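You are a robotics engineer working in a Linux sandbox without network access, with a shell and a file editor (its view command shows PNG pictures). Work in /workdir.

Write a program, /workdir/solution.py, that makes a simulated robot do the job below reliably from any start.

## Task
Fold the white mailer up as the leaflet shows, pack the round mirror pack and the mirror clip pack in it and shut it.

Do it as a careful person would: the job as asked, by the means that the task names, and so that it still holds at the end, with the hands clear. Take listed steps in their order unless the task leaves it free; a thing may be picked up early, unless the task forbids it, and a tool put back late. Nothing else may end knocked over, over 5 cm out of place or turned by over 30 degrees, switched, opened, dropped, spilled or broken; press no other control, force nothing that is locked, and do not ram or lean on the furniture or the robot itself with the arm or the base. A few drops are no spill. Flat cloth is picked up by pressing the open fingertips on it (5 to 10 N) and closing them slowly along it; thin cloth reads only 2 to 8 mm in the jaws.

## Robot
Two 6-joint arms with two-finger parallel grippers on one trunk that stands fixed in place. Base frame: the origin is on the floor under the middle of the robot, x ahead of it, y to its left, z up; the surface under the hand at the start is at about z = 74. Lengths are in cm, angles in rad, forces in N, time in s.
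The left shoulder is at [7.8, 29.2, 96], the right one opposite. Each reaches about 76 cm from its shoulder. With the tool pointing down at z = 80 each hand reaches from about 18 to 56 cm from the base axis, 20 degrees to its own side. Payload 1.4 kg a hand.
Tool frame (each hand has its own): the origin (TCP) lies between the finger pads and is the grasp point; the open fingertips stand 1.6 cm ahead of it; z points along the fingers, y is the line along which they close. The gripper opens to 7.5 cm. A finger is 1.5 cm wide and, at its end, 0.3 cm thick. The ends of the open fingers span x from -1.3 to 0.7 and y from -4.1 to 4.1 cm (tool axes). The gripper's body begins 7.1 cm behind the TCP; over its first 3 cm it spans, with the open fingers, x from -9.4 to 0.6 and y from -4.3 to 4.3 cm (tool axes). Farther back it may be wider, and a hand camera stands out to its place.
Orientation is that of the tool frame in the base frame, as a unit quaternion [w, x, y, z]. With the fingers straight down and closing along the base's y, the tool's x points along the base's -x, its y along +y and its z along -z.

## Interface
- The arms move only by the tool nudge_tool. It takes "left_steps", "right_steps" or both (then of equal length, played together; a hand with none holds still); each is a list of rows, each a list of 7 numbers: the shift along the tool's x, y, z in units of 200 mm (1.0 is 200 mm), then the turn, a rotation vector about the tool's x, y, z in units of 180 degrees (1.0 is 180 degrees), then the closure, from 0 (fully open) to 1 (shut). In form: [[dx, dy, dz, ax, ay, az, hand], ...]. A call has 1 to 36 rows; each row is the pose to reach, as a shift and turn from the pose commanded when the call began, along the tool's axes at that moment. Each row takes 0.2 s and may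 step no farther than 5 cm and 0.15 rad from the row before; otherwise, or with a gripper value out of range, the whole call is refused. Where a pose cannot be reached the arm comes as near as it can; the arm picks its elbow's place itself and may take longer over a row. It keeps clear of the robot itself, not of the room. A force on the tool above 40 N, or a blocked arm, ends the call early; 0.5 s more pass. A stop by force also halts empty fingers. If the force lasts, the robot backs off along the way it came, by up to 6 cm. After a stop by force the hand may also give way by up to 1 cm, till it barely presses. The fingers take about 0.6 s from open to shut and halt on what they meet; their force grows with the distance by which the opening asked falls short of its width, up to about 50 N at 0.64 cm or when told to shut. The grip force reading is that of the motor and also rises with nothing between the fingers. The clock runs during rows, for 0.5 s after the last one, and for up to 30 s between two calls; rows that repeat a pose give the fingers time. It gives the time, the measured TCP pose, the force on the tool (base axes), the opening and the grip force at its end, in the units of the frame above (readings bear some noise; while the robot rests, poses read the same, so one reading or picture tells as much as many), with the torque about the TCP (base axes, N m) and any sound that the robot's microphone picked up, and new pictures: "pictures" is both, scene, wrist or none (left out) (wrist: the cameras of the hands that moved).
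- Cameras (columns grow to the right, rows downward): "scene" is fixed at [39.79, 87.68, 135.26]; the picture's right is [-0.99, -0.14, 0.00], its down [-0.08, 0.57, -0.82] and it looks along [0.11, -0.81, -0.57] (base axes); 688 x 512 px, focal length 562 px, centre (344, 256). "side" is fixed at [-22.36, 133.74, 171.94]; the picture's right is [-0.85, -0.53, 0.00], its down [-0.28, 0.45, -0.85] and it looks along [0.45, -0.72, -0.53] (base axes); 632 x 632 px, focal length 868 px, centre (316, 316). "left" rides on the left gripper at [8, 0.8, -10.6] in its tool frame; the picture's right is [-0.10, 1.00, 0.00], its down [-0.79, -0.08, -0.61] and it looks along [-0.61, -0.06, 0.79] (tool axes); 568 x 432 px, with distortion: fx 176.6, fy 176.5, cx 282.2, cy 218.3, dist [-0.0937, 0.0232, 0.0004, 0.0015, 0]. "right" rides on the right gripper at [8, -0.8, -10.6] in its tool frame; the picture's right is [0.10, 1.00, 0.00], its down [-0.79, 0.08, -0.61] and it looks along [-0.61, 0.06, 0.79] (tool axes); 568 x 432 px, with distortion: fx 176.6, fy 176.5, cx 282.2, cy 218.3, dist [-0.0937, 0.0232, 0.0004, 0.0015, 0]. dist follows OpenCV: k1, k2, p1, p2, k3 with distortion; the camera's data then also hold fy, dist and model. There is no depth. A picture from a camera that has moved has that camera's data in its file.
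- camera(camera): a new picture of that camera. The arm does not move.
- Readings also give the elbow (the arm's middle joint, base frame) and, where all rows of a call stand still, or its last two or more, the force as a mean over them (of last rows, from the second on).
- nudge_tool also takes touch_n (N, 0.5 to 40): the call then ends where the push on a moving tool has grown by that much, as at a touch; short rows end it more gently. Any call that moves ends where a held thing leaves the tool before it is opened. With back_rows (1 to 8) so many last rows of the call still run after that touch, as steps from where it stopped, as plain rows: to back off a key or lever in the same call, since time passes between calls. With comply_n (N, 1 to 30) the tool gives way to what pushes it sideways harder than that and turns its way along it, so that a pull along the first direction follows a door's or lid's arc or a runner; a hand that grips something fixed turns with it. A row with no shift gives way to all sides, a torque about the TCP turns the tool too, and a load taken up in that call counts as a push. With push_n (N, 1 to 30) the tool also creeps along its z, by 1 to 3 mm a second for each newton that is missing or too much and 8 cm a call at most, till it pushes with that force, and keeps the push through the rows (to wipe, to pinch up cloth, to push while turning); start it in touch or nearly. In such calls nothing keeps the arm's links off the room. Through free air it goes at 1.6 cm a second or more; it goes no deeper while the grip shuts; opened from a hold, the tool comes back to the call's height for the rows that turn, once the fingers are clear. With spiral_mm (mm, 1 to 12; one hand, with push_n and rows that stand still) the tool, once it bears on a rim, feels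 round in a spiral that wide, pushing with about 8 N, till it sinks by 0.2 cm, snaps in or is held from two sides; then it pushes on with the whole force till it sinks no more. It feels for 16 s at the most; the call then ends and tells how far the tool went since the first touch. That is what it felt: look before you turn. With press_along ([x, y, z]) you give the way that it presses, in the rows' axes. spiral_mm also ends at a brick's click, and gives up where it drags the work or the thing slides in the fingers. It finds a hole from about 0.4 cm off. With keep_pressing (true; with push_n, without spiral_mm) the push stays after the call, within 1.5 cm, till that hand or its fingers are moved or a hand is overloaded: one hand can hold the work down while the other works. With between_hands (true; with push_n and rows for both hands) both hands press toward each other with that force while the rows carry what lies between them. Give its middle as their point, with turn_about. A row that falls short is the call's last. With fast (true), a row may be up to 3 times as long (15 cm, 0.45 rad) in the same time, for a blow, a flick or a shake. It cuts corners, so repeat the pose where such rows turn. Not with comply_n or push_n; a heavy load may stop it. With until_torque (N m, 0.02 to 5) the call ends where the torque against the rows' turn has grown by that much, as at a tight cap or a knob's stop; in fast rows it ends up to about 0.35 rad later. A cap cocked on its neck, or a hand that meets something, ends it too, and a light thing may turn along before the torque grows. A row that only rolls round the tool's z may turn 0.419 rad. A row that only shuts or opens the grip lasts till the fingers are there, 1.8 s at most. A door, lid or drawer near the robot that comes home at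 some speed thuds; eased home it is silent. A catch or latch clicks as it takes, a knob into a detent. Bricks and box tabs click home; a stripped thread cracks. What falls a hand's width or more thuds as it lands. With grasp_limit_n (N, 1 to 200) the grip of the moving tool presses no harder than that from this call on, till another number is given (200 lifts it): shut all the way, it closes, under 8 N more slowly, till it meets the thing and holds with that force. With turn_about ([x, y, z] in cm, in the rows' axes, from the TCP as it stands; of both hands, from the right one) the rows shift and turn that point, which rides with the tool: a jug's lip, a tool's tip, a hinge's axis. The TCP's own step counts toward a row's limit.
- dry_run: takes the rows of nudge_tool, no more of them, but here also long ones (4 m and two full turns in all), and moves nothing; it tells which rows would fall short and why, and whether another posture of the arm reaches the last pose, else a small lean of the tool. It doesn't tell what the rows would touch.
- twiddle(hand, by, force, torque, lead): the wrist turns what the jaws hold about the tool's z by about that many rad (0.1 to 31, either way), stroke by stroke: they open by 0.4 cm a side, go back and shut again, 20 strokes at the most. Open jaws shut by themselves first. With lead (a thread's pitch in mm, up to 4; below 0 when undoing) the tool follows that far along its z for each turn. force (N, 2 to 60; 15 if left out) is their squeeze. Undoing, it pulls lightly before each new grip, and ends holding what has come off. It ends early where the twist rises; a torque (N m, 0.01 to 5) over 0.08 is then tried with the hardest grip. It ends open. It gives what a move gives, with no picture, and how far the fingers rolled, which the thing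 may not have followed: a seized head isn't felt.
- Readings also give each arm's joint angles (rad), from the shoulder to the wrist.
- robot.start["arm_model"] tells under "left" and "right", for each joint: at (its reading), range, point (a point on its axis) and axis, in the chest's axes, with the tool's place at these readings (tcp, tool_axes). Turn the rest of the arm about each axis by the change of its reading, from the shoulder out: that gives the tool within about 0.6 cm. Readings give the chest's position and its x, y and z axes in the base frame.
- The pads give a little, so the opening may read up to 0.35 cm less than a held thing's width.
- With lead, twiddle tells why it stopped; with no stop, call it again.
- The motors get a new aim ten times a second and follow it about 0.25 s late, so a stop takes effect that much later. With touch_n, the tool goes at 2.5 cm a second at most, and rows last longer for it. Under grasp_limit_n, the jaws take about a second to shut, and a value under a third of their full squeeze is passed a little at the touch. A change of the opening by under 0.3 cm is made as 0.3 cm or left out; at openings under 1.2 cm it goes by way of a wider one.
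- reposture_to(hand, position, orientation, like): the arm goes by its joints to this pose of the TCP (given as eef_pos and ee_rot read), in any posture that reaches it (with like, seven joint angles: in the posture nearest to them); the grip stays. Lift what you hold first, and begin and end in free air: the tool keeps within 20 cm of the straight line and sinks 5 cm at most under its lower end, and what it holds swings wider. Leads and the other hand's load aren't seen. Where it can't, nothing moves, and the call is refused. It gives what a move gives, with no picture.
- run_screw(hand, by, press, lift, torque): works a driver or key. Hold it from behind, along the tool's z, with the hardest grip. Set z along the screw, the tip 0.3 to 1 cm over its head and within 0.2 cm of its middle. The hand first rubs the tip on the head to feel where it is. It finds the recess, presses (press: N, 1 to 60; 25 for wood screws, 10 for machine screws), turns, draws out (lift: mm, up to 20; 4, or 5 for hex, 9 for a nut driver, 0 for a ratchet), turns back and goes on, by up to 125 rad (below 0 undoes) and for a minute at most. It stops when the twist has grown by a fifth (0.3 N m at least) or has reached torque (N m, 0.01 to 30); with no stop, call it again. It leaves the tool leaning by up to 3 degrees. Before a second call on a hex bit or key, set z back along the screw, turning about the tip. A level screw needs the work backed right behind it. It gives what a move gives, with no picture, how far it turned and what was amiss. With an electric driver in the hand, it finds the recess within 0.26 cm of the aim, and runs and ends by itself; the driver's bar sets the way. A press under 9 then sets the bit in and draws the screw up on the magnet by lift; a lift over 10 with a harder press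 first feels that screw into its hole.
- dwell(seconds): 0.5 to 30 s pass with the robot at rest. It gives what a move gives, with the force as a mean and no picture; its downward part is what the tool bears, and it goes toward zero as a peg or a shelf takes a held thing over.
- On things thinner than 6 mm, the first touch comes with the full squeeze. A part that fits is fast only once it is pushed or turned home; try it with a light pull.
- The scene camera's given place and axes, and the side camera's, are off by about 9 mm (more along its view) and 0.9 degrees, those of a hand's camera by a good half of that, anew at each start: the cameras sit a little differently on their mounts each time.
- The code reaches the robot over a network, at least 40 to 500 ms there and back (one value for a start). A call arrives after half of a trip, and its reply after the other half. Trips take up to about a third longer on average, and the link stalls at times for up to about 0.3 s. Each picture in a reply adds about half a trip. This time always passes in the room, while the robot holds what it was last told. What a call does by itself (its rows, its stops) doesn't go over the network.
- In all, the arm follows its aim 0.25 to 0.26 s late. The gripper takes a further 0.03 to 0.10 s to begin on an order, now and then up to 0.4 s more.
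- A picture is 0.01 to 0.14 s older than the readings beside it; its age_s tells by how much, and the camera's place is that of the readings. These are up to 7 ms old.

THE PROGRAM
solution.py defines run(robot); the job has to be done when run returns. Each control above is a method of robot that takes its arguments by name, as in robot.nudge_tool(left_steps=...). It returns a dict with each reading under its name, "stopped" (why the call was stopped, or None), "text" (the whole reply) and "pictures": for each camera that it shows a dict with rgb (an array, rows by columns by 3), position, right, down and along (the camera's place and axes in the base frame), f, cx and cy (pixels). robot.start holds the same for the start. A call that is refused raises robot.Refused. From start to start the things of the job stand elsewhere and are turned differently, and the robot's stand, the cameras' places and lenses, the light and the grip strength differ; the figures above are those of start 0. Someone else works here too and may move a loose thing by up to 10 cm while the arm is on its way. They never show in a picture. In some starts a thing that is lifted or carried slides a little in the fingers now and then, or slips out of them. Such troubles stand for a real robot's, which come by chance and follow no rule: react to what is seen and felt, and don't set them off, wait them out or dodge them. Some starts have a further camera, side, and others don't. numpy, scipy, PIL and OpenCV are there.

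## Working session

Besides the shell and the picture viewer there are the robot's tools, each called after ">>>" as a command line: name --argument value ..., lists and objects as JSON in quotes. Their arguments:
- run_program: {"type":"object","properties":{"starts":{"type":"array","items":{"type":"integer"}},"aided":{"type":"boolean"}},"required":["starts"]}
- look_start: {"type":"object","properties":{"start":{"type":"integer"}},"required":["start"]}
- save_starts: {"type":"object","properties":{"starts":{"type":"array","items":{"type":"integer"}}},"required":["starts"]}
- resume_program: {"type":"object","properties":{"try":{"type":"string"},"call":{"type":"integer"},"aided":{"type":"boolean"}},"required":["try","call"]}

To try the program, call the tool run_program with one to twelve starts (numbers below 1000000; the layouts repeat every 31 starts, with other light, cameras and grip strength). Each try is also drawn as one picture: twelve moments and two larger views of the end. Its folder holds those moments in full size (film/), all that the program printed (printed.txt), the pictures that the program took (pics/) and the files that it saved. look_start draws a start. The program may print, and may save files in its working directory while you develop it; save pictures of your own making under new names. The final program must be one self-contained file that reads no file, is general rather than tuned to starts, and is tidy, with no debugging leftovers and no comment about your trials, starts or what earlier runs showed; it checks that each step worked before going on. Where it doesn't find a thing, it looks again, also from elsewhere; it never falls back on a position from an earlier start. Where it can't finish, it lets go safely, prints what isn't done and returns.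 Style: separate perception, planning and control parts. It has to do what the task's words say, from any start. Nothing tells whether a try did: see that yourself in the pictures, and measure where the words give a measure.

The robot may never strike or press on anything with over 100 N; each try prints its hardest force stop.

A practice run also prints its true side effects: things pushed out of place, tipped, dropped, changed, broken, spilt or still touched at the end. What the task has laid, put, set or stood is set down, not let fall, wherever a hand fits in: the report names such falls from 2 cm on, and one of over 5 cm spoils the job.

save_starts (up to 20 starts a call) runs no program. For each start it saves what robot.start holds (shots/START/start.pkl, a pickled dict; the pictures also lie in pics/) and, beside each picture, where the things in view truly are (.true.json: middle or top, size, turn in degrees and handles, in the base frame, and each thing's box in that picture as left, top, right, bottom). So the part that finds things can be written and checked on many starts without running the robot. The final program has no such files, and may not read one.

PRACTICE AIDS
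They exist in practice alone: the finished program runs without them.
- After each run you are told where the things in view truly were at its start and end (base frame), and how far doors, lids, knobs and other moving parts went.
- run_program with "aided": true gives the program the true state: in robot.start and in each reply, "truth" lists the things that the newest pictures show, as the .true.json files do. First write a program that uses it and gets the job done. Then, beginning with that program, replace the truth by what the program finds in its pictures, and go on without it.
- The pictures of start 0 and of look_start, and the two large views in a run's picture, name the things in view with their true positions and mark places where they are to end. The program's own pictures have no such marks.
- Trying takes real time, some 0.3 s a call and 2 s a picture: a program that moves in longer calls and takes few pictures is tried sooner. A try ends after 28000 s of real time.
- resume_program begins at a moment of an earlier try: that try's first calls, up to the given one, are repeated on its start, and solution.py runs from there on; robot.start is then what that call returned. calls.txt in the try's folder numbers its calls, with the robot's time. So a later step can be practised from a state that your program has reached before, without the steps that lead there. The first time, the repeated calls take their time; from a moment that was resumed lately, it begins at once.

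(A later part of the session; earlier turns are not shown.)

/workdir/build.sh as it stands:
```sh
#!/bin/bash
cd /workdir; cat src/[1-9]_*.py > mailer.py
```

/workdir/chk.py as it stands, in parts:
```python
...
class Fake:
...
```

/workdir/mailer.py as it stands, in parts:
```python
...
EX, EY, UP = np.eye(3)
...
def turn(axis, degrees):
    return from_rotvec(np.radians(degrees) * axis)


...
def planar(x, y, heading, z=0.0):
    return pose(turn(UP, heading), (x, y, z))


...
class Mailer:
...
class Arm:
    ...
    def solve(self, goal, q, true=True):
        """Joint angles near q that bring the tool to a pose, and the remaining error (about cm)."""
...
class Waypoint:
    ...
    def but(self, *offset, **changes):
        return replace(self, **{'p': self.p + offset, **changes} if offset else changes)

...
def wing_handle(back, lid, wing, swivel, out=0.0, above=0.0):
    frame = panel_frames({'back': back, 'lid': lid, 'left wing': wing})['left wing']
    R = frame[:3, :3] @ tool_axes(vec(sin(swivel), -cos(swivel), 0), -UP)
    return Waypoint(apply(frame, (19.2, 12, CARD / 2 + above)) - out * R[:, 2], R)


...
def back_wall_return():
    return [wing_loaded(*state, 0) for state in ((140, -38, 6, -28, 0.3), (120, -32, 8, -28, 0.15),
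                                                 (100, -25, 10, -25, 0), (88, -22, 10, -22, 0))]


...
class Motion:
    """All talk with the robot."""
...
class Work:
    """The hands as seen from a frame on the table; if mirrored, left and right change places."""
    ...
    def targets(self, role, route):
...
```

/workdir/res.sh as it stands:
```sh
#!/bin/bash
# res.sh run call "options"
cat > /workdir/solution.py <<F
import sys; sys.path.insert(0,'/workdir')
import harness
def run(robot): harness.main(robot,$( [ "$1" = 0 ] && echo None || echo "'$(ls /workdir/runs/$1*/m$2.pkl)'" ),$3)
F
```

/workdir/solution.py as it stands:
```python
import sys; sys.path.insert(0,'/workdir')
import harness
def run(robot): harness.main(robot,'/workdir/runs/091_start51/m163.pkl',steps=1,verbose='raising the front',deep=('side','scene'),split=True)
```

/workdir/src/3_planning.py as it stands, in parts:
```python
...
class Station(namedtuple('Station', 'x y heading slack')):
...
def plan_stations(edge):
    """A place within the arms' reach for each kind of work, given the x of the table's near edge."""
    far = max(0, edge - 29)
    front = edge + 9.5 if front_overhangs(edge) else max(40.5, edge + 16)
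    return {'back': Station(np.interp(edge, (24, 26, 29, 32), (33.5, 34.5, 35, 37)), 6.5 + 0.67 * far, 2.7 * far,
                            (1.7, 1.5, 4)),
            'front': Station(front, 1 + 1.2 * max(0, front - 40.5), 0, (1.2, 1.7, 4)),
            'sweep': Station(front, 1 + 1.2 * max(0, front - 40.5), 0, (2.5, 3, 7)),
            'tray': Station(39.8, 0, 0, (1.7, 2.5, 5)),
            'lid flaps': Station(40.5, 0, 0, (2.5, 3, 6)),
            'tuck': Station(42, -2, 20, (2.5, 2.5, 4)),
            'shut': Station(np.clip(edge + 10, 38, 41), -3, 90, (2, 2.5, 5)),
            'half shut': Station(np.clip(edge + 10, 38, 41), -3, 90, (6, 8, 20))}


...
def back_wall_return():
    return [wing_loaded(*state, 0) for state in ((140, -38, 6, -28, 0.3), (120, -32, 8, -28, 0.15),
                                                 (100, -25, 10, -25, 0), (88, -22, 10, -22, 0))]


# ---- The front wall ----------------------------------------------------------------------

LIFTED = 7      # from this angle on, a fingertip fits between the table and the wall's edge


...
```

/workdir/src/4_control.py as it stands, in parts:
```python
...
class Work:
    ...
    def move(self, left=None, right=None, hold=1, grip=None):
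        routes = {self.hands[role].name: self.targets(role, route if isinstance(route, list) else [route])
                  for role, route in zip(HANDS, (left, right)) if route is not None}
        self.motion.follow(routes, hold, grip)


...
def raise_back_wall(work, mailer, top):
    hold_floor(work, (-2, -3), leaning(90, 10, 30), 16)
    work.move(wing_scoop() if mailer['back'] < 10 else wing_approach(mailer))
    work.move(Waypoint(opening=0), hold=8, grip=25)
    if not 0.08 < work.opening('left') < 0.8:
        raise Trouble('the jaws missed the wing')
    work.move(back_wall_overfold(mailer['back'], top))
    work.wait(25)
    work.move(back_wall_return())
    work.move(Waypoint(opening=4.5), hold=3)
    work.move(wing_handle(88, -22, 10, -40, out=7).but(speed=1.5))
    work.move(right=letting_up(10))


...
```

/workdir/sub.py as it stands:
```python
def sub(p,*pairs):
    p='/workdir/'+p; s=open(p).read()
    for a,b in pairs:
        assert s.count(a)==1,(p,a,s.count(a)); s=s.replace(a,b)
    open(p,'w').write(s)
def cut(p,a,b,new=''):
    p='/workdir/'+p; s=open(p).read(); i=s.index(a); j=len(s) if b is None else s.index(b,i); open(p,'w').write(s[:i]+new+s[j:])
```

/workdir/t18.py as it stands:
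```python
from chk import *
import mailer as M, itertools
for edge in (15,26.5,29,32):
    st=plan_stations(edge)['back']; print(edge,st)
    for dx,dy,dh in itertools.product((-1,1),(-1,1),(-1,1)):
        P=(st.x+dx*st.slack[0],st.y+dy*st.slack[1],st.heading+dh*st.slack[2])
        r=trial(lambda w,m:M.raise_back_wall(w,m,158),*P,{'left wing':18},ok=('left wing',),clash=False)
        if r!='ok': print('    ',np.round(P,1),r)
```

```bash
cd /workdir && cat > t19.py <<'E'
from chk import *
import mailer as M, itertools
f=Fake(); mo=Motion(f); A=mo.hands['left'].arm; print(np.degrees(A.low),np.degrees(A.high))
np.set_printoptions(precision=1,suppress=True,linewidth=200)
for P in ((35.2,8,-4),(36.7,5,-4),(35.2,8,4),(31.8,8,-4)):
    m=Mailer(planar(*P,74)); w=Work(mo,m.frame); q=mo.hands['left'].q; print(P)
    for name,wp in [('ret%d'%i,x) for i,x in enumerate(back_wall_return())]+[((sw,out,yaw),wing_handle(88,-22,10,sw,out=out)) for sw,out,yaw in ((-22,5,0),(-22,7,0),(-10,7,0),(0,7,0),(10,7,0))]+[(('yaw',yaw),(lambda h:h.but(R=turn(UP,yaw)@h.R))(wing_handle(88,-22,10,-22,out=7))) for yaw in (10,20)]:
        q,miss=A.solve(w.targets('left',[wp])[0].pose,q); print('   ',name,np.degrees(q),round(miss,2))
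E
OMP_NUM_THREADS=1 python t19.py
```

```text
[-148.0001551   -88.0000148     2.00019566  -88.0000148     2.00019566
 -118.00008495] [173.00002258 118.00008495 175.00021824  88.0000148  178.00022526
 118.00008495]
(35.2, 8, -4)
    ret0 [  -9.1   17.8  132.2   32.    26.1 -105.6] 0.0
    ret1 [ -6.7  24.9 114.4  47.8  28.5 -95.7] 0.0
    ret2 [ -5.9  36.8  94.9  62.4  27.6 -89.1] 0.01
    ret3 [ -5.8  47.7  78.8  75.1  26.  -87.7] 0.0
    (-22, 5, 0) [-11.5  48.4  73.1  85.7  28.5 -95.1] 0.79
    (-22, 7, 0) [-13.5  46.9  73.5  85.7  29.4 -95.1] 1.6
    (-10, 7, 0) [ -17.1   49.4   79.7   85.7   20.  -103.4] 1.98
    (0, 7, 0) [ -19.1   51.9   84.9   85.7   12.5 -110.2] 2.78
    (10, 7, 0) [ -20.    54.7   89.2   85.7    5.4 -115.7] 4.01
    ('yaw', 10) [-15.4  43.   80.3  77.5  25.9 -86.8] 0.0
    ('yaw', 20) [-16.2  32.   97.6  51.6  24.1 -65.3] 0.0
(36.7, 5, -4)
    ret0 [ -2.6  17.3 133.5  18.3  26.6 -91.1] 0.0
    ret1 [ -1.4  24.8 114.3  38.   28.3 -84.5] 0.0
    ret2 [ -1.4  37.   94.   54.3  26.8 -79.3] 0.0
    ret3 [ -1.7  48.   77.5  67.8  24.8 -78.5] 0.0
    (-22, 5, 0) [ -7.6  51.6  67.1  85.7  26.7 -90.9] 0.07
    (-22, 7, 0) [ -9.6  49.9  68.   85.7  27.5 -91.1] 0.85
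    (-10, 7, 0) [ -13.1   52.1   74.9   85.7   17.6 -100.3] 1.03
    (0, 7, 0) [ -14.9   54.4   80.7   85.7    9.6 -107.9] 1.75
    (10, 7, 0) [ -15.9   56.4   86.1   85.7    4.3 -115.7] 3.16
    ('yaw', 10) [-10.9  41.9  81.3  68.3  24.6 -76.6] 0.0
    ('yaw', 20) [-11.4  30.9  99.6  40.   24.4 -53.6] 0.0
(35.2, 8, 4)
    ret0 [ -9.1   8.1 146.   11.9  27.  -87.8] 0.0
    ret1 [ -8.   15.5 127.9  31.1  28.4 -81.5] 0.0
    ret2 [ -8.2  27.2 109.9  45.7  26.7 -76.7] 0.0
    ret3 [ -8.6  37.4  96.3  57.3  24.5 -76. ] 0.0
    (-22, 5, 0) [-15.3  40.4  87.1  76.8  26.6 -90.8] 0.0
    (-22, 7, 0) [-17.9  41.9  83.2  83.8  27.7 -95.9] 0.0
    (-10, 7, 0) [ -21.8   45.6   89.2   85.7   18.3 -107.8] 0.35
    (0, 7, 0) [ -23.7   48.4   94.7   85.7   10.8 -115.7] 1.42
    (10, 7, 0) [ -24.    51.4   96.2   85.7    4.9 -115.7] 3.52
    ('yaw', 10) [-19.   31.8  98.3  61.7  24.6 -77. ] 0.0
    ('yaw', 20) [-19.6  21.7 113.8  35.5  24.4 -54. ] 0.0
(31.8, 8, -4)
    ret0 [ -10.4   12.6  139.5   32.5   26.2 -108.5] 0.01
    ret1 [ -7.5  19.2 122.9  46.3  28.6 -97.3] 0.0
    ret2 [ -6.5  30.7 105.1  59.3  27.7 -90.3] 0.0
    ret3 [ -6.3  40.9  91.1  70.5  26.2 -88.8] 0.0
    (-22, 5, 0) [-12.7  43.5  82.8  85.7  29.2 -99.8] 0.25
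    (-22, 7, 0) [-14.8  42.   83.   85.7  30.2 -99.6] 1.11
    (-10, 7, 0) [ -18.6   44.9   89.3   85.7   21.4 -108.6] 1.75
    (0, 7, 0) [ -20.7   47.8   94.3   85.7   14.3 -115.7] 2.75
    (10, 7, 0) [ -21.3   50.9   95.9   85.7    8.5 -115.7] 4.45
    ('yaw', 10) [-16.8  36.8  91.2  75.3  26.4 -89.7] 0.0
    ('yaw', 20) [-17.7  26.6 106.1  51.9  24.2 -69. ] 0.0
```

```bash
cd /workdir && python - <<'E'
from sub import *
sub('src/4_control.py',("work.move(wing_handle(88, -22, 10, -40, out=7).but(speed=1.5))","work.move(wing_release())"))
sub('src/3_planning.py',("""(100, -25, 10, -25, 0), (88, -22, 10, -22, 0))]
""","""(100, -25, 10, -25, 0), (88, -22, 10, -22, 0))]


def wing_release():
    away = wing_handle(88, -22, 10, -22, out=7)
    return away.but(R=turn(UP, 13) @ away.R, speed=1.5)
"""))
E
./build.sh && OMP_NUM_THREADS=1 python t18.py
```

```text
15 Station(x=np.float64(33.5), y=6.5, heading=0.0, slack=(1.7, 1.5, 4))
     [31.8  5.  -4. ] rplate=0.3
     [31.8  5.   4. ] rplate=0.1 lplate=-1.0 lJ2=5.9
     [31.8  8.  -4. ] rplate=0.4
     [31.8  8.   4. ] rplate=0.1 lplate=-0.4
26.5 Station(x=np.float64(34.583333333333336), y=6.5, heading=0.0, slack=(1.7, 1.5, 4))
     [32.9  5.   4. ] lplate=-0.0
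     [36.3  8.  -4. ] lEXT=0.3
29 Station(x=np.float64(35.0), y=6.5, heading=0.0, slack=(1.7, 1.5, 4))
     [33.3  5.   4. ] lplate=0.4
     [36.7  8.  -4. ] lEXT=-0.1
32 Station(x=np.float64(37.0), y=8.51, heading=8.100000000000001, slack=(1.7, 1.5, 4))
     [35.3  7.  12.1] lJ2=3.6 lplate=-1.4
     [35.3 10.  12.1] lplate=-0.6
```

```bash
cd /workdir && python - <<'E'
from sub import *
sub('src/3_planning.py',("""Station(np.interp(edge, (24, 26, 29, 32), (33.5, 34.5, 35, 37)), 6.5 + 0.67 * far, 2.7 * far,
                            (1.7, 1.5, 4)),""","""Station(np.interp(edge, (26, 29, 32), (34.3, 35, 37)), 6.5 + 0.67 * far, 2.7 * far, (1.6, 1.5, 4)),"""))
E
./build.sh && ./res.sh 0 0 "" && cat solution.py && cat sm.py
```

```text
import sys; sys.path.insert(0,'/workdir')
import harness
def run(robot): harness.main(robot,None,)
import sys,re,glob
# compact log: step -> result
for run in sys.argv[1:]:
  for d in sorted(glob.glob(f'/workdir/runs/{run}*')):
    out=[]
    for l in open(d+'/log.txt'):
        m=re.match(r'\[(\d+) (\d+)\] (.*)',l.rstrip())
        if not m: out.append(l.rstrip()[:150]); continue
        t=m[3].strip()
        if t.startswith('pack ') and 'NOT' not in t or t.startswith('! stopped'): continue
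        t=t.replace('the ','').replace('mirror ','').replace('; commanded pose is now measured one','').replace('! heard: click, click','CLICK').replace('stopped in ','').replace('lfe=90 lbe=90 lo=90 lt=90 li=90','L').replace('rfe=90 rbe=90 ro=90 rt=90 ri=90','R').replace('moving mailer for','mv').replace('(readings are from after stop)','')
        t=re.sub(r'\((-?\d+\.\d) (-?\d+\.\d) (-?\d+\.\d)\)',lambda k:'(%.0f %.0f %.0f)'%tuple(map(float,k.groups())) if not t[:k.start()].endswith('off') else k[0],t)
        out.append(f'\n{m[1]} '+t[3:] if t.startswith('==') else t[:160])
    print('#####',d[14:],' '.join(out).replace(' \n',' ; '))
```

>>> run_program --starts '[2,3,4,5,6,9]' --aided true

```text
start 2: the program ran to its end; ended at 1348 s after 499 calls; force stops 1, the hardest at 40 N; side effects: none; picture: runs/105_start2/film.png
truly, at the start (base frame, cm): white mailer middle [34.0, -1.9, 74.1], turned -103.0 degrees; round mirror pack middle [38.1, 43.7, 75.0], turned -75.0 degrees; white mailer inside top [34.4, -2.0, 74.3], turned -103.0 degrees; mirror clip pack middle [40.7, -31.4, 75.0], turned -66.0 degrees; white mailer right outer wall middle [30.9, -15.7, 74.1], turned to 0.0 degrees (shut 90.0, open 0.0); white mailer right wall top middle [30.0, -19.3, 74.1], turned to 0.0 degrees (shut 90.0, open 0.0); white mailer right front ear middle [21.4, -12.8, 74.1], turned to -0.0 degrees (shut 90.0, open 0.0); white mailer right back ear middle [40.6, -17.2, 74.1], turned to 0.0 degrees (shut 90.0, open 0.0); white mailer front wall middle [24.3, 0.4, 74.1], turned to 0.0 degrees (shut 90.0, open 0.0); white mailer right inner wall middle [29.2, -22.9, 74.1], turned to 0.0 degrees (shut 90.0, open 0.0); white mailer back wall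 middle [43.8, -4.1, 74.1], turned to -0.0 degrees (shut 90.0, open 0.0); white mailer right lid wing middle [50.8, -18.3, 74.1], turned to 0.0 degrees (shut 90.0, open 0.0); white mailer lid middle [53.4, -6.3, 74.1], turned to 0.0 degrees (shut 90.0, open 0.0); white mailer left outer wall middle [37.2, 12.0, 74.1], turned to 0.0 degrees (shut 90.0, open 0.0); white mailer left front ear middle [27.4, 13.5, 74.1], turned to -0.0 degrees (shut 90.0, open 0.0); white mailer left back ear middle [46.7, 9.1, 74.1], turned to 0.0 degrees (shut 90.0, open 0.0)
truly, at the end (base frame, cm): white mailer front wall middle [39.3, -10.3, 77.5], turned to 89.2 degrees (shut 90.0, open 0.0); white mailer tuck flap middle [39.3, -10.0, 77.4], turned to 88.7 degrees (shut 90.0, open 0.0); white mailer back wall middle [39.4, 3.0, 77.5], turned to 91.1 degrees (shut 90.0, open 0.0); white mailer left front ear middle [28.8, -7.2, 77.4], turned to 89.6 degrees (shut 90.0, open 0.0); white mailer left wall top middle [28.8, -3.5, 80.8], turned to 91.8 degrees (shut 90.0, open 0.0); white mailer lid middle [39.3, -3.6, 80.6], turned to 90.9 degrees (shut 90.0, open 0.0); white mailer left lid wing middle [30.0, -3.6, 78.1], turned to 98.5 degrees (shut 90.0, open 0.0); white mailer left inner wall middle [29.2, -3.6, 77.5], turned to 87.6 degrees (shut 90.0, open 0.0); white mailer left outer wall middle [28.5, -3.5, 77.5], turned to 89.6 degrees (shut 90.0, open 0.0); white mailer right wall top middle [49.9, -3.6, 80.8], turned to 91.7 degrees (shut 90.0, open 0.0); white mailer right lid wing middle [48.6, -3.7, 78.1], turned to 101.0 degrees (shut 90.0, open 0.0); white mailer right inner wall middle [49.5, -3.6, 77.5], turned to 87.7 degrees (shut 90.0, open 0.0); white mailer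 right outer wall middle [50.2, -3.6, 77.5], turned to 89.6 degrees (shut 90.0, open 0.0)
truly, parts that move: white mailer right outer wall turns from 90 (shut) to 0 (open) degrees: 0 at the start, -0.1 to 90.4 on the way, 89.6 at the end; white mailer right wall top turns from 90 (shut) to 0 (open) degrees: 0 at the start, -1.1 to 99.1 on the way, 91.7 at the end; white mailer right front ear turns from 90 (shut) to 0 (open) degrees: -0 at the start, -70.7 to 137.8 on the way, 89.6 at the end; white mailer right back ear turns from 90 (shut) to 0 (open) degrees: 0 at the start, -68.2 to 140.6 on the way, 89.6 at the end; white mailer front wall turns from 90 (shut) to 0 (open) degrees: 0 at the start, 0 to 158.8 on the way, 89.2 at the end; white mailer right inner wall turns from 90 (shut) to 0 (open) degrees: 0 at the start, -0.1 to 107 on the way, 87.7 at the end; white mailer back wall turns from 90 (shut) to 0 (open) degrees: -0 at the start, -0.1 to 158 on the way, 91.1 at the end; white mailer right lid wing turns from 90 (shut) to 0 (open) degrees: 0 at the start, -7.4 to 168.9 on the way, 101 at the end
Trouble with closing the right wall: stopped in row 20 (right hand): the force on the tool passed its limit at 40 N (the readings are from after the stop)
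The mailer is folded, packed and shut.

start 3: the program ran to its end; ended at 1381 s after 417 calls; force stops 0; side effects: none; picture: runs/105_start3/film.png
truly, at the start (base frame, cm): white mailer middle [37.6, -4.8, 74.1], turned -117.0 degrees; round mirror pack middle [43.2, 30.7, 75.0], turned 60.0 degrees; white mailer inside top [37.9, -5.0, 74.3], turned -117.0 degrees; mirror clip pack middle [45.1, -34.8, 75.0], turned -5.0 degrees; white mailer front wall middle [28.7, -0.4, 74.1], turned to 0.0 degrees (shut 90.0, open 0.0); white mailer left front ear middle [34.8, 11.6, 74.1], turned to -0.0 degrees (shut 90.0, open 0.0); white mailer left outer wall middle [44.0, 7.8, 74.1], turned to 0.0 degrees (shut 90.0, open 0.0); white mailer left wall top middle [45.6, 11.1, 74.1], turned to 0.0 degrees (shut 90.0, open 0.0); white mailer right front ear middle [22.7, -12.5, 74.1], turned to -0.0 degrees (shut 90.0, open 0.0); white mailer left inner wall middle [47.3, 14.4, 74.1], turned to 0.0 degrees (shut 90.0, open 0.0); white mailer right outer wall middle [31.2, -17.5, 74.1], turned to 0.0 degrees (shut 90.0, open 0.0); white mailer back wall middle [46.5, -9.4, 74.1], turned to -0.0 degrees (shut 90.0, open 0.0); white mailer right inner wall middle [27.9, -24.1, 74.1], turned to 0.0 degrees (shut 90.0, open 0.0); white mailer left back ear middle [52.5, 2.8, 74.1], turned to 0.0 degrees (shut 90.0, open 0.0); white mailer right wall top middle [29.5, -20.8, 74.1], turned to 0.0 degrees (shut 90.0, open 0.0); white mailer right back ear middle [40.3, -21.3, 74.1], turned to 0.0 degrees (shut 90.0, open 0.0)
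truly, at the end (base frame, cm): white mailer middle [42.0, 0.6, 74.1], turned -92.0 degrees; round mirror pack middle [36.3, 44.2, 75.0], turned 71.0 degrees; white mailer inside top [42.4, 0.6, 74.3], turned -92.0 degrees; mirror clip pack middle [38.7, -43.0, 75.0], turned 22.0 degrees; white mailer right wall top middle [41.6, -14.4, 79.7], turned to 40.1 degrees (shut 90.0, open 0.0); white mailer right inner wall middle [41.7, -11.2, 81.1], turned to 70.9 degrees (shut 90.0, open 0.0); white mailer left wall top middle [42.3, 11.1, 80.8], turned to 93.1 degrees (shut 90.0, open 0.0); white mailer left front ear middle [38.6, 11.2, 77.4], turned to 89.6 degrees (shut 90.0, open 0.0); white mailer right front ear middle [38.0, -9.9, 77.4], turned to 86.3 degrees (shut 90.0, open 0.0); white mailer right outer wall middle [41.7, -12.3, 76.8], turned to 51.4 degrees (shut 90.0, open 0.0); white mailer left outer wall middle [42.3, 11.5, 77.5], turned to 89.6 degrees (shut 90.0, open 0.0); white mailer right lid wing middle [52.1, -11.9, 86.4], turned to -1.1 degrees (shut 90.0, open 0.0); white mailer left inner wall middle [42.3, 10.8, 77.5], turned to 86.2 degrees (shut 90.0, open 0.0); white mailer left lid wing middle [52.2, 12.5, 86.8], turned to 16.3 degrees (shut 90.0, open 0.0); white mailer right back ear middle [45.5, -10.2, 77.4], turned to 86.1 degrees (shut 90.0, open 0.0); white mailer front wall middle [35.3, 0.8, 77.5], turned to 88.8 degrees (shut 90.0, open 0.0)
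truly, parts that move: white mailer front wall turns from 90 (shut) to 0 (open) degrees: 0 at the start, 0 to 159.1 on the way, 88.8 at the end; white mailer left front ear turns from 90 (shut) to 0 (open) degrees: -0 at the start, -71.6 to 141.2 on the way, 89.6 at the end; white mailer left outer wall turns from 90 (shut) to 0 (open) degrees: 0 at the start, -0.1 to 90.4 on the way, 89.6 at the end; white mailer left wall top turns from 90 (shut) to 0 (open) degrees: 0 at the start, -0.9 to 98.3 on the way, 93.1 at the end; white mailer right front ear turns from 90 (shut) to 0 (open) degrees: -0 at the start, -71.6 to 135.8 on the way, 86.3 at the end; white mailer left inner wall turns from 90 (shut) to 0 (open) degrees: 0 at the start, -0.1 to 104.4 on the way, 86.2 at the end; white mailer right outer wall turns from 90 (shut) to 0 (open) degrees: 0 at the start, -0.1 to 90.4 on the way, 51.4 at the end; white mailer back wall turns from 90 (shut) to 0 (open) degrees: -0 at the start, -0.2 to 159.8 on the way, 88.6 at the end
Trouble with closing the right wall: dwell was refused: 31 is not a number from 0.5 to 30
Gave up (closing the right wall failed 6 times). Not done: folding the tray, packing, shutting the lid.

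start 4: the program ran to its end; ended at 1432 s after 513 calls; force stops 0; side effects: none; picture: runs/105_start4/film.png
truly, at the start (base frame, cm): white mailer middle [39.0, 10.8, 74.1], turned -62.0 degrees; round mirror pack middle [41.4, 41.2, 75.0], turned -85.0 degrees; white mailer inside top [39.3, 11.0, 74.3], turned -62.0 degrees; mirror clip pack middle [44.1, -23.5, 75.0], turned -42.0 degrees; white mailer right front ear middle [36.7, -5.7, 74.1], turned to -0.0 degrees (shut 90.0, open 0.0); white mailer front wall middle [30.2, 6.1, 74.1], turned to 0.0 degrees (shut 90.0, open 0.0); white mailer left front ear middle [23.9, 18.0, 74.1], turned to -0.0 degrees (shut 90.0, open 0.0); white mailer left outer wall middle [32.2, 23.3, 74.1], turned to 0.0 degrees (shut 90.0, open 0.0); white mailer left wall top middle [30.5, 26.6, 74.1], turned to 0.0 degrees (shut 90.0, open 0.0); white mailer left inner wall middle [28.7, 29.8, 74.1], turned to 0.0 degrees (shut 90.0, open 0.0); white mailer right outer wall middle [45.7, -1.7, 74.1], turned to 0.0 degrees (shut 90.0, open 0.0); white mailer left back ear middle [41.2, 27.4, 74.1], turned to 0.0 degrees (shut 90.0, open 0.0); white mailer right wall top middle [47.4, -4.9, 74.1], turned to 0.0 degrees (shut 90.0, open 0.0); white mailer back wall middle [47.8, 15.6, 74.1], turned to -0.0 degrees (shut 90.0, open 0.0); white mailer right inner wall middle [49.2, -8.1, 74.1], turned to 0.0 degrees (shut 90.0, open 0.0); white mailer left lid wing middle [50.7, 31.1, 74.1], turned to 0.0 degrees (shut 90.0, open 0.0)
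truly, at the end (base frame, cm): white mailer front wall middle [37.5, -9.6, 77.5], turned to 89.3 degrees (shut 90.0, open 0.0); white mailer back wall middle [37.5, 3.7, 77.5], turned to 91.1 degrees (shut 90.0, open 0.0); white mailer left front ear middle [27.0, -6.6, 77.4], turned to 89.6 degrees (shut 90.0, open 0.0); white mailer left back ear middle [27.0, 0.7, 77.3], turned to 89.6 degrees (shut 90.0, open 0.0); white mailer left wall top middle [27.0, -2.9, 80.8], turned to 91.5 degrees (shut 90.0, open 0.0); white mailer lid middle [37.5, -2.8, 80.6], turned to 90.9 degrees (shut 90.0, open 0.0); white mailer left lid wing middle [28.2, -2.9, 78.1], turned to 100.5 degrees (shut 90.0, open 0.0); white mailer left inner wall middle [27.3, -2.9, 77.5], turned to 87.9 degrees (shut 90.0, open 0.0); white mailer left outer wall middle [26.6, -2.9, 77.5], turned to 89.6 degrees (shut 90.0, open 0.0); white mailer right wall top middle [48.0, -2.8, 80.8], turned to 92.0 degrees (shut 90.0, open 0.0); white mailer right inner wall middle [47.6, -2.8, 77.5], turned to 87.4 degrees (shut 90.0, open 0.0); white mailer right outer wall middle [48.3, -2.8, 77.5], turned to 89.6 degrees (shut 90.0, open 0.0)
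truly, parts that move: white mailer right front ear turns from 90 (shut) to 0 (open) degrees: -0 at the start, -69.6 to 137.6 on the way, 89.6 at the end; white mailer front wall turns from 90 (shut) to 0 (open) degrees: 0 at the start, 0 to 158.5 on the way, 89.3 at the end; white mailer left front ear turns from 90 (shut) to 0 (open) degrees: -0 at the start, -69.6 to 137.8 on the way, 89.6 at the end; white mailer left outer wall turns from 90 (shut) to 0 (open) degrees: 0 at the start, -0.1 to 90.4 on the way, 89.6 at the end; white mailer left wall top turns from 90 (shut) to 0 (open) degrees: 0 at the start, -0.6 to 99.1 on the way, 91.5 at the end; white mailer left inner wall turns from 90 (shut) to 0 (open) degrees: 0 at the start, -0.1 to 112.1 on the way, 87.9 at the end; white mailer right outer wall turns from 90 (shut) to 0 (open) degrees: 0 at the start, -0.1 to 90.4 on the way, 89.6 at the end; white mailer left back ear turns from 90 (shut) to 0 (open) degrees: 0 at the start, -74.1 to 139.9 on the way, 89.6 at the end
The mailer is folded, packed and shut.

start 5: the program ran to its end; ended at 1333 s after 496 calls; force stops 1, the hardest at 40 N; side effects: none; picture: runs/105_start5/film.png
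truly, at the start (base frame, cm): white mailer middle [32.1, -0.8, 74.1], turned -106.0 degrees; round mirror pack middle [43.4, 37.7, 75.0], turned -84.0 degrees; white mailer inside top [32.5, -0.9, 74.3], turned -106.0 degrees; mirror clip pack middle [39.8, -31.7, 75.0], turned -160.0 degrees; white mailer right outer wall middle [28.2, -14.5, 74.1], turned to 0.0 degrees (shut 90.0, open 0.0); white mailer right wall top middle [27.1, -18.0, 74.1], turned to 0.0 degrees (shut 90.0, open 0.0); white mailer right back ear middle [37.8, -16.5, 74.1], turned to 0.0 degrees (shut 90.0, open 0.0); white mailer right inner wall middle [26.1, -21.5, 74.1], turned to 0.0 degrees (shut 90.0, open 0.0); white mailer right front ear middle [18.9, -11.1, 74.1], turned to -0.0 degrees (shut 90.0, open 0.0); white mailer back wall middle [41.7, -3.6, 74.1], turned to -0.0 degrees (shut 90.0, open 0.0); white mailer front wall middle [22.5, 1.9, 74.1], turned to 0.0 degrees (shut 90.0, open 0.0); white mailer left front ear middle [26.3, 14.9, 74.1], turned to -0.0 degrees (shut 90.0, open 0.0); white mailer right lid wing middle [47.9, -18.1, 74.1], turned to 0.0 degrees (shut 90.0, open 0.0); white mailer left outer wall middle [36.0, 12.8, 74.1], turned to 0.0 degrees (shut 90.0, open 0.0); white mailer left wall top middle [37.0, 16.4, 74.1], turned to 0.0 degrees (shut 90.0, open 0.0); white mailer left inner wall middle [38.0, 19.9, 74.1], turned to 0.0 degrees (shut 90.0, open 0.0)
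truly, at the end (base frame, cm): white mailer front wall middle [39.5, -9.3, 77.5], turned to 89.2 degrees (shut 90.0, open 0.0); white mailer tuck flap middle [39.5, -9.0, 77.4], turned to 88.7 degrees (shut 90.0, open 0.0); white mailer back wall middle [39.5, 4.0, 77.5], turned to 91.1 degrees (shut 90.0, open 0.0); white mailer left front ear middle [29.0, -6.2, 77.4], turned to 89.6 degrees (shut 90.0, open 0.0); white mailer left wall top middle [29.0, -2.5, 80.9], turned to 89.3 degrees (shut 90.0, open 0.0); white mailer lid middle [39.5, -2.5, 80.6], turned to 90.9 degrees (shut 90.0, open 0.0); white mailer left lid wing middle [30.3, -2.5, 78.1], turned to 100.2 degrees (shut 90.0, open 0.0); white mailer left outer wall middle [28.7, -2.5, 77.5], turned to 89.6 degrees (shut 90.0, open 0.0); white mailer right wall top middle [50.0, -2.6, 80.8], turned to 91.9 degrees (shut 90.0, open 0.0); white mailer right inner wall middle [49.6, -2.6, 77.5], turned to 87.5 degrees (shut 90.0, open 0.0); white mailer right outer wall middle [50.4, -2.6, 77.5], turned to 89.6 degrees (shut 90.0, open 0.0)
truly, parts that move: white mailer right outer wall turns from 90 (shut) to 0 (open) degrees: 0 at the start, -0.1 to 90.4 on the way, 89.6 at the end; white mailer right wall top turns from 90 (shut) to 0 (open) degrees: 0 at the start, -1.5 to 98.9 on the way, 91.9 at the end; white mailer right back ear turns from 90 (shut) to 0 (open) degrees: 0 at the start, -72.1 to 139 on the way, 89.6 at the end; white mailer right inner wall turns from 90 (shut) to 0 (open) degrees: 0 at the start, -0.1 to 109.9 on the way, 87.5 at the end; white mailer right front ear turns from 90 (shut) to 0 (open) degrees: -0 at the start, -70.5 to 137.5 on the way, 89.6 at the end; white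 mailer back wall turns from 90 (shut) to 0 (open) degrees: -0 at the start, -0.1 to 159.3 on the way, 91.1 at the end; white mailer front wall turns from 90 (shut) to 0 (open) degrees: 0 at the start, 0 to 158.8 on the way, 89.2 at the end; white mailer left front ear turns from 90 (shut) to 0 (open) degrees: -0 at the start, -70.5 to 138 on the way, 89.6 at the end
Trouble with closing the right wall: stopped in row 20 (right hand): the force on the tool passed its limit at 40 N (the readings are from after the stop)
The mailer is folded, packed and shut.

start 6: the program ran to its end; ended at 1555 s after 561 calls; force stops 0; side effects: none; picture: runs/105_start6/film.png
truly, at the start (base frame, cm): white mailer middle [31.8, 13.8, 74.1], turned -119.0 degrees; round mirror pack middle [37.6, 53.0, 75.0], turned -82.0 degrees; white mailer inside top [32.2, 13.6, 74.3], turned -119.0 degrees; mirror clip pack middle [31.4, -22.1, 75.0], turned 116.0 degrees; white mailer right outer wall middle [24.9, 1.3, 74.1], turned to 0.0 degrees (shut 90.0, open 0.0); white mailer right wall top middle [23.2, -1.9, 74.1], turned to 0.0 degrees (shut 90.0, open 0.0); white mailer right back ear middle [33.9, -2.8, 74.1], turned to 0.0 degrees (shut 90.0, open 0.0); white mailer right inner wall middle [21.4, -5.1, 74.1], turned to 0.0 degrees (shut 90.0, open 0.0); white mailer right front ear middle [16.6, 6.7, 74.1], turned to -0.0 degrees (shut 90.0, open 0.0); white mailer back wall middle [40.6, 8.9, 74.1], turned to -0.0 degrees (shut 90.0, open 0.0); white mailer front wall middle [23.1, 18.6, 74.1], turned to 0.0 degrees (shut 90.0, open 0.0); white mailer right lid wing middle [43.4, -6.6, 74.1], turned to 0.0 degrees (shut 90.0, open 0.0);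 white mailer lid middle [49.2, 4.2, 74.1], turned to 0.0 degrees (shut 90.0, open 0.0); white mailer left outer wall middle [38.7, 26.2, 74.1], turned to 0.0 degrees (shut 90.0, open 0.0); white mailer left back ear middle [47.0, 20.8, 74.1], turned to 0.0 degrees (shut 90.0, open 0.0); white mailer left front ear middle [29.7, 30.4, 74.1], turned to -0.0 degrees (shut 90.0, open 0.0)
truly, at the end (base frame, cm): white mailer middle [38.8, -3.3, 74.1], turned -1.0 degrees; white mailer front wall middle [38.6, -10.0, 77.5], turned to 89.3 degrees (shut 90.0, open 0.0); white mailer tuck flap middle [38.6, -9.7, 77.4], turned to 88.7 degrees (shut 90.0, open 0.0); white mailer back wall middle [38.9, 3.3, 77.5], turned to 91.1 degrees (shut 90.0, open 0.0); white mailer left front ear middle [28.2, -6.7, 77.4], turned to 89.6 degrees (shut 90.0, open 0.0); white mailer left back ear middle [28.3, 0.5, 77.3], turned to 89.6 degrees (shut 90.0, open 0.0); white mailer left wall top middle [28.2, -3.0, 80.9], turned to 90.0 degrees (shut 90.0, open 0.0); white mailer lid middle [38.8, -3.3, 80.6], turned to 90.9 degrees (shut 90.0, open 0.0); white mailer left lid wing middle [29.5, -3.1, 78.1], turned to 100.2 degrees (shut 90.0, open 0.0); white mailer left outer wall middle [27.9, -3.0, 77.5], turned to 89.6 degrees (shut 90.0, open 0.0); white mailer right wall top middle [49.3, -3.5, 80.8], turned to 92.1 degrees (shut 90.0, open 0.0); white mailer right inner wall middle [48.9, -3.5, 77.5], turned to 87.2 degrees (shut 90.0, open 0.0); white mailer right outer wall middle [49.6, -3.5, 77.5], turned to 89.6 degrees (shut 90.0, open 0.0); mailer leaflet middle [75.4, 24.8, 87.3], turned -83.0 degrees
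truly, parts that move: white mailer right outer wall turns from 90 (shut) to 0 (open) degrees: 0 at the start, -0.1 to 90.4 on the way, 89.6 at the end; white mailer right wall top turns from 90 (shut) to 0 (open) degrees: 0 at the start, -0.9 to 99.5 on the way, 92.1 at the end; white mailer right back ear turns from 90 (shut) to 0 (open) degrees: 0 at the start, -71 to 139.7 on the way, 89.6 at the end; white mailer right inner wall turns from 90 (shut) to 0 (open) degrees: 0 at the start, -0.1 to 109.2 on the way, 87.2 at the end; white mailer right front ear turns from 90 (shut) to 0 (open) degrees: -0 at the start, -70.3 to 139.8 on the way, 89.6 at the end; white mailer back wall turns from 90 (shut) to 0 (open) degrees: -0 at the start, -0.1 to 158.9 on the way, 91.1 at the end; white mailer front wall turns from 90 (shut) to 0 (open) degrees: 0 at the start, 0 to 158.7 on the way, 89.3 at the end; white mailer right lid wing turns from 90 (shut) to 0 (open) degrees: 0 at the start, -5 to 170.9 on the way, 102.1 at the end
Trouble with packing the mirror clip pack: stopped in row 8 (right hand): the held thing left the tool
The mailer is folded, packed and shut.

start 9: the program ran to its end; ended at 1532 s after 570 calls; force stops 1, the hardest at 40 N; side effects: none; picture: runs/105_start9/film.png
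truly, at the start (base frame, cm): white mailer middle [38.6, 17.0, 74.1], turned -55.0 degrees; round mirror pack middle [45.0, 47.2, 75.0], turned 29.0 degrees; white mailer inside top [38.9, 17.2, 74.3], turned -55.0 degrees; mirror clip pack middle [39.8, -12.6, 75.0], turned -178.0 degrees; white mailer front wall middle [30.5, 11.2, 74.1], turned to 0.0 degrees (shut 90.0, open 0.0); white mailer right front ear middle [38.4, 0.3, 74.1], turned to -0.0 degrees (shut 90.0, open 0.0); white mailer right outer wall middle [46.8, 5.4, 74.1], turned to 0.0 degrees (shut 90.0, open 0.0); white mailer left wall top middle [28.3, 31.6, 74.1], turned to 0.0 degrees (shut 90.0, open 0.0); white mailer left inner wall middle [26.2, 34.5, 74.1], turned to 0.0 degrees (shut 90.0, open 0.0); white mailer left outer wall middle [30.4, 28.6, 74.1], turned to 0.0 degrees (shut 90.0, open 0.0); white mailer left front ear middle [22.8, 22.3, 74.1], turned to -0.0 degrees (shut 90.0, open 0.0); white mailer left back ear middle [38.9, 33.7, 74.1], turned to 0.0 degrees (shut 90.0, open 0.0); white mailer right wall top middle [49.0, 2.4, 74.1], turned to 0.0 degrees (shut 90.0, open 0.0); white mailer right inner wall middle [51.1, -0.6, 74.1], turned to 0.0 degrees (shut 90.0, open 0.0); white mailer left lid wing middle [47.8, 38.5, 74.1], turned to 0.0 degrees (shut 90.0, open 0.0); white mailer back wall middle [46.8, 22.8, 74.1], turned to -0.0 degrees (shut 90.0, open 0.0)
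truly, at the end (base frame, cm): white mailer middle [41.0, -3.1, 74.1], turned -1.0 degrees; white mailer front wall middle [40.8, -9.8, 77.5], turned to 89.2 degrees (shut 90.0, open 0.0); white mailer back wall middle [41.2, 3.5, 77.5], turned to 91.1 degrees (shut 90.0, open 0.0); white mailer left front ear middle [30.4, -6.5, 77.4], turned to 89.6 degrees (shut 90.0, open 0.0); white mailer left wall top middle [30.5, -2.8, 80.8], turned to 91.1 degrees (shut 90.0, open 0.0); white mailer lid middle [41.0, -3.0, 80.6], turned to 90.9 degrees (shut 90.0, open 0.0); white mailer left lid wing middle [31.7, -2.8, 78.1], turned to 99.3 degrees (shut 90.0, open 0.0); white mailer left outer wall middle [30.2, -2.8, 77.5], turned to 89.6 degrees (shut 90.0, open 0.0); white mailer right wall top middle [51.5, -3.3, 80.8], turned to 92.8 degrees (shut 90.0, open 0.0); white mailer right inner wall middle [51.1, -3.3, 77.5], turned to 86.5 degrees (shut 90.0, open 0.0); white mailer right outer wall middle [51.9, -3.3, 77.5], turned to 89.6 degrees (shut 90.0, open 0.0)
truly, parts that move: white mailer front wall turns from 90 (shut) to 0 (open) degrees: 0 at the start, 0 to 158 on the way, 89.2 at the end; white mailer right front ear turns from 90 (shut) to 0 (open) degrees: -0 at the start, -68.1 to 139 on the way, 89.6 at the end; white mailer right outer wall turns from 90 (shut) to 0 (open) degrees: 0 at the start, -0.1 to 90.4 on the way, 89.6 at the end; white mailer left wall top turns from 90 (shut) to 0 (open) degrees: 0 at the start, -1.3 to 94.6 on the way, 91.1 at the end; white mailer left inner wall turns from 90 (shut) to 0 (open) degrees: 0 at the start, -0.1 to 109.6 on the way, 88.2 at the end; white mailer left outer wall turns from 90 (shut) to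 0 (open) degrees: 0 at the start, -0.1 to 90.4 on the way, 89.6 at the end; white mailer left front ear turns from 90 (shut) to 0 (open) degrees: -0 at the start, -68.1 to 143.2 on the way, 89.6 at the end; white mailer left back ear turns from 90 (shut) to 0 (open) degrees: 0 at the start, -66.1 to 140.7 on the way, 89.6 at the end
Trouble with closing the right wall: stopped in row 20 (right hand): the force on the tool passed its limit at 40 N (the readings are from after the stop)
The mailer is folded, packed and shut.
```

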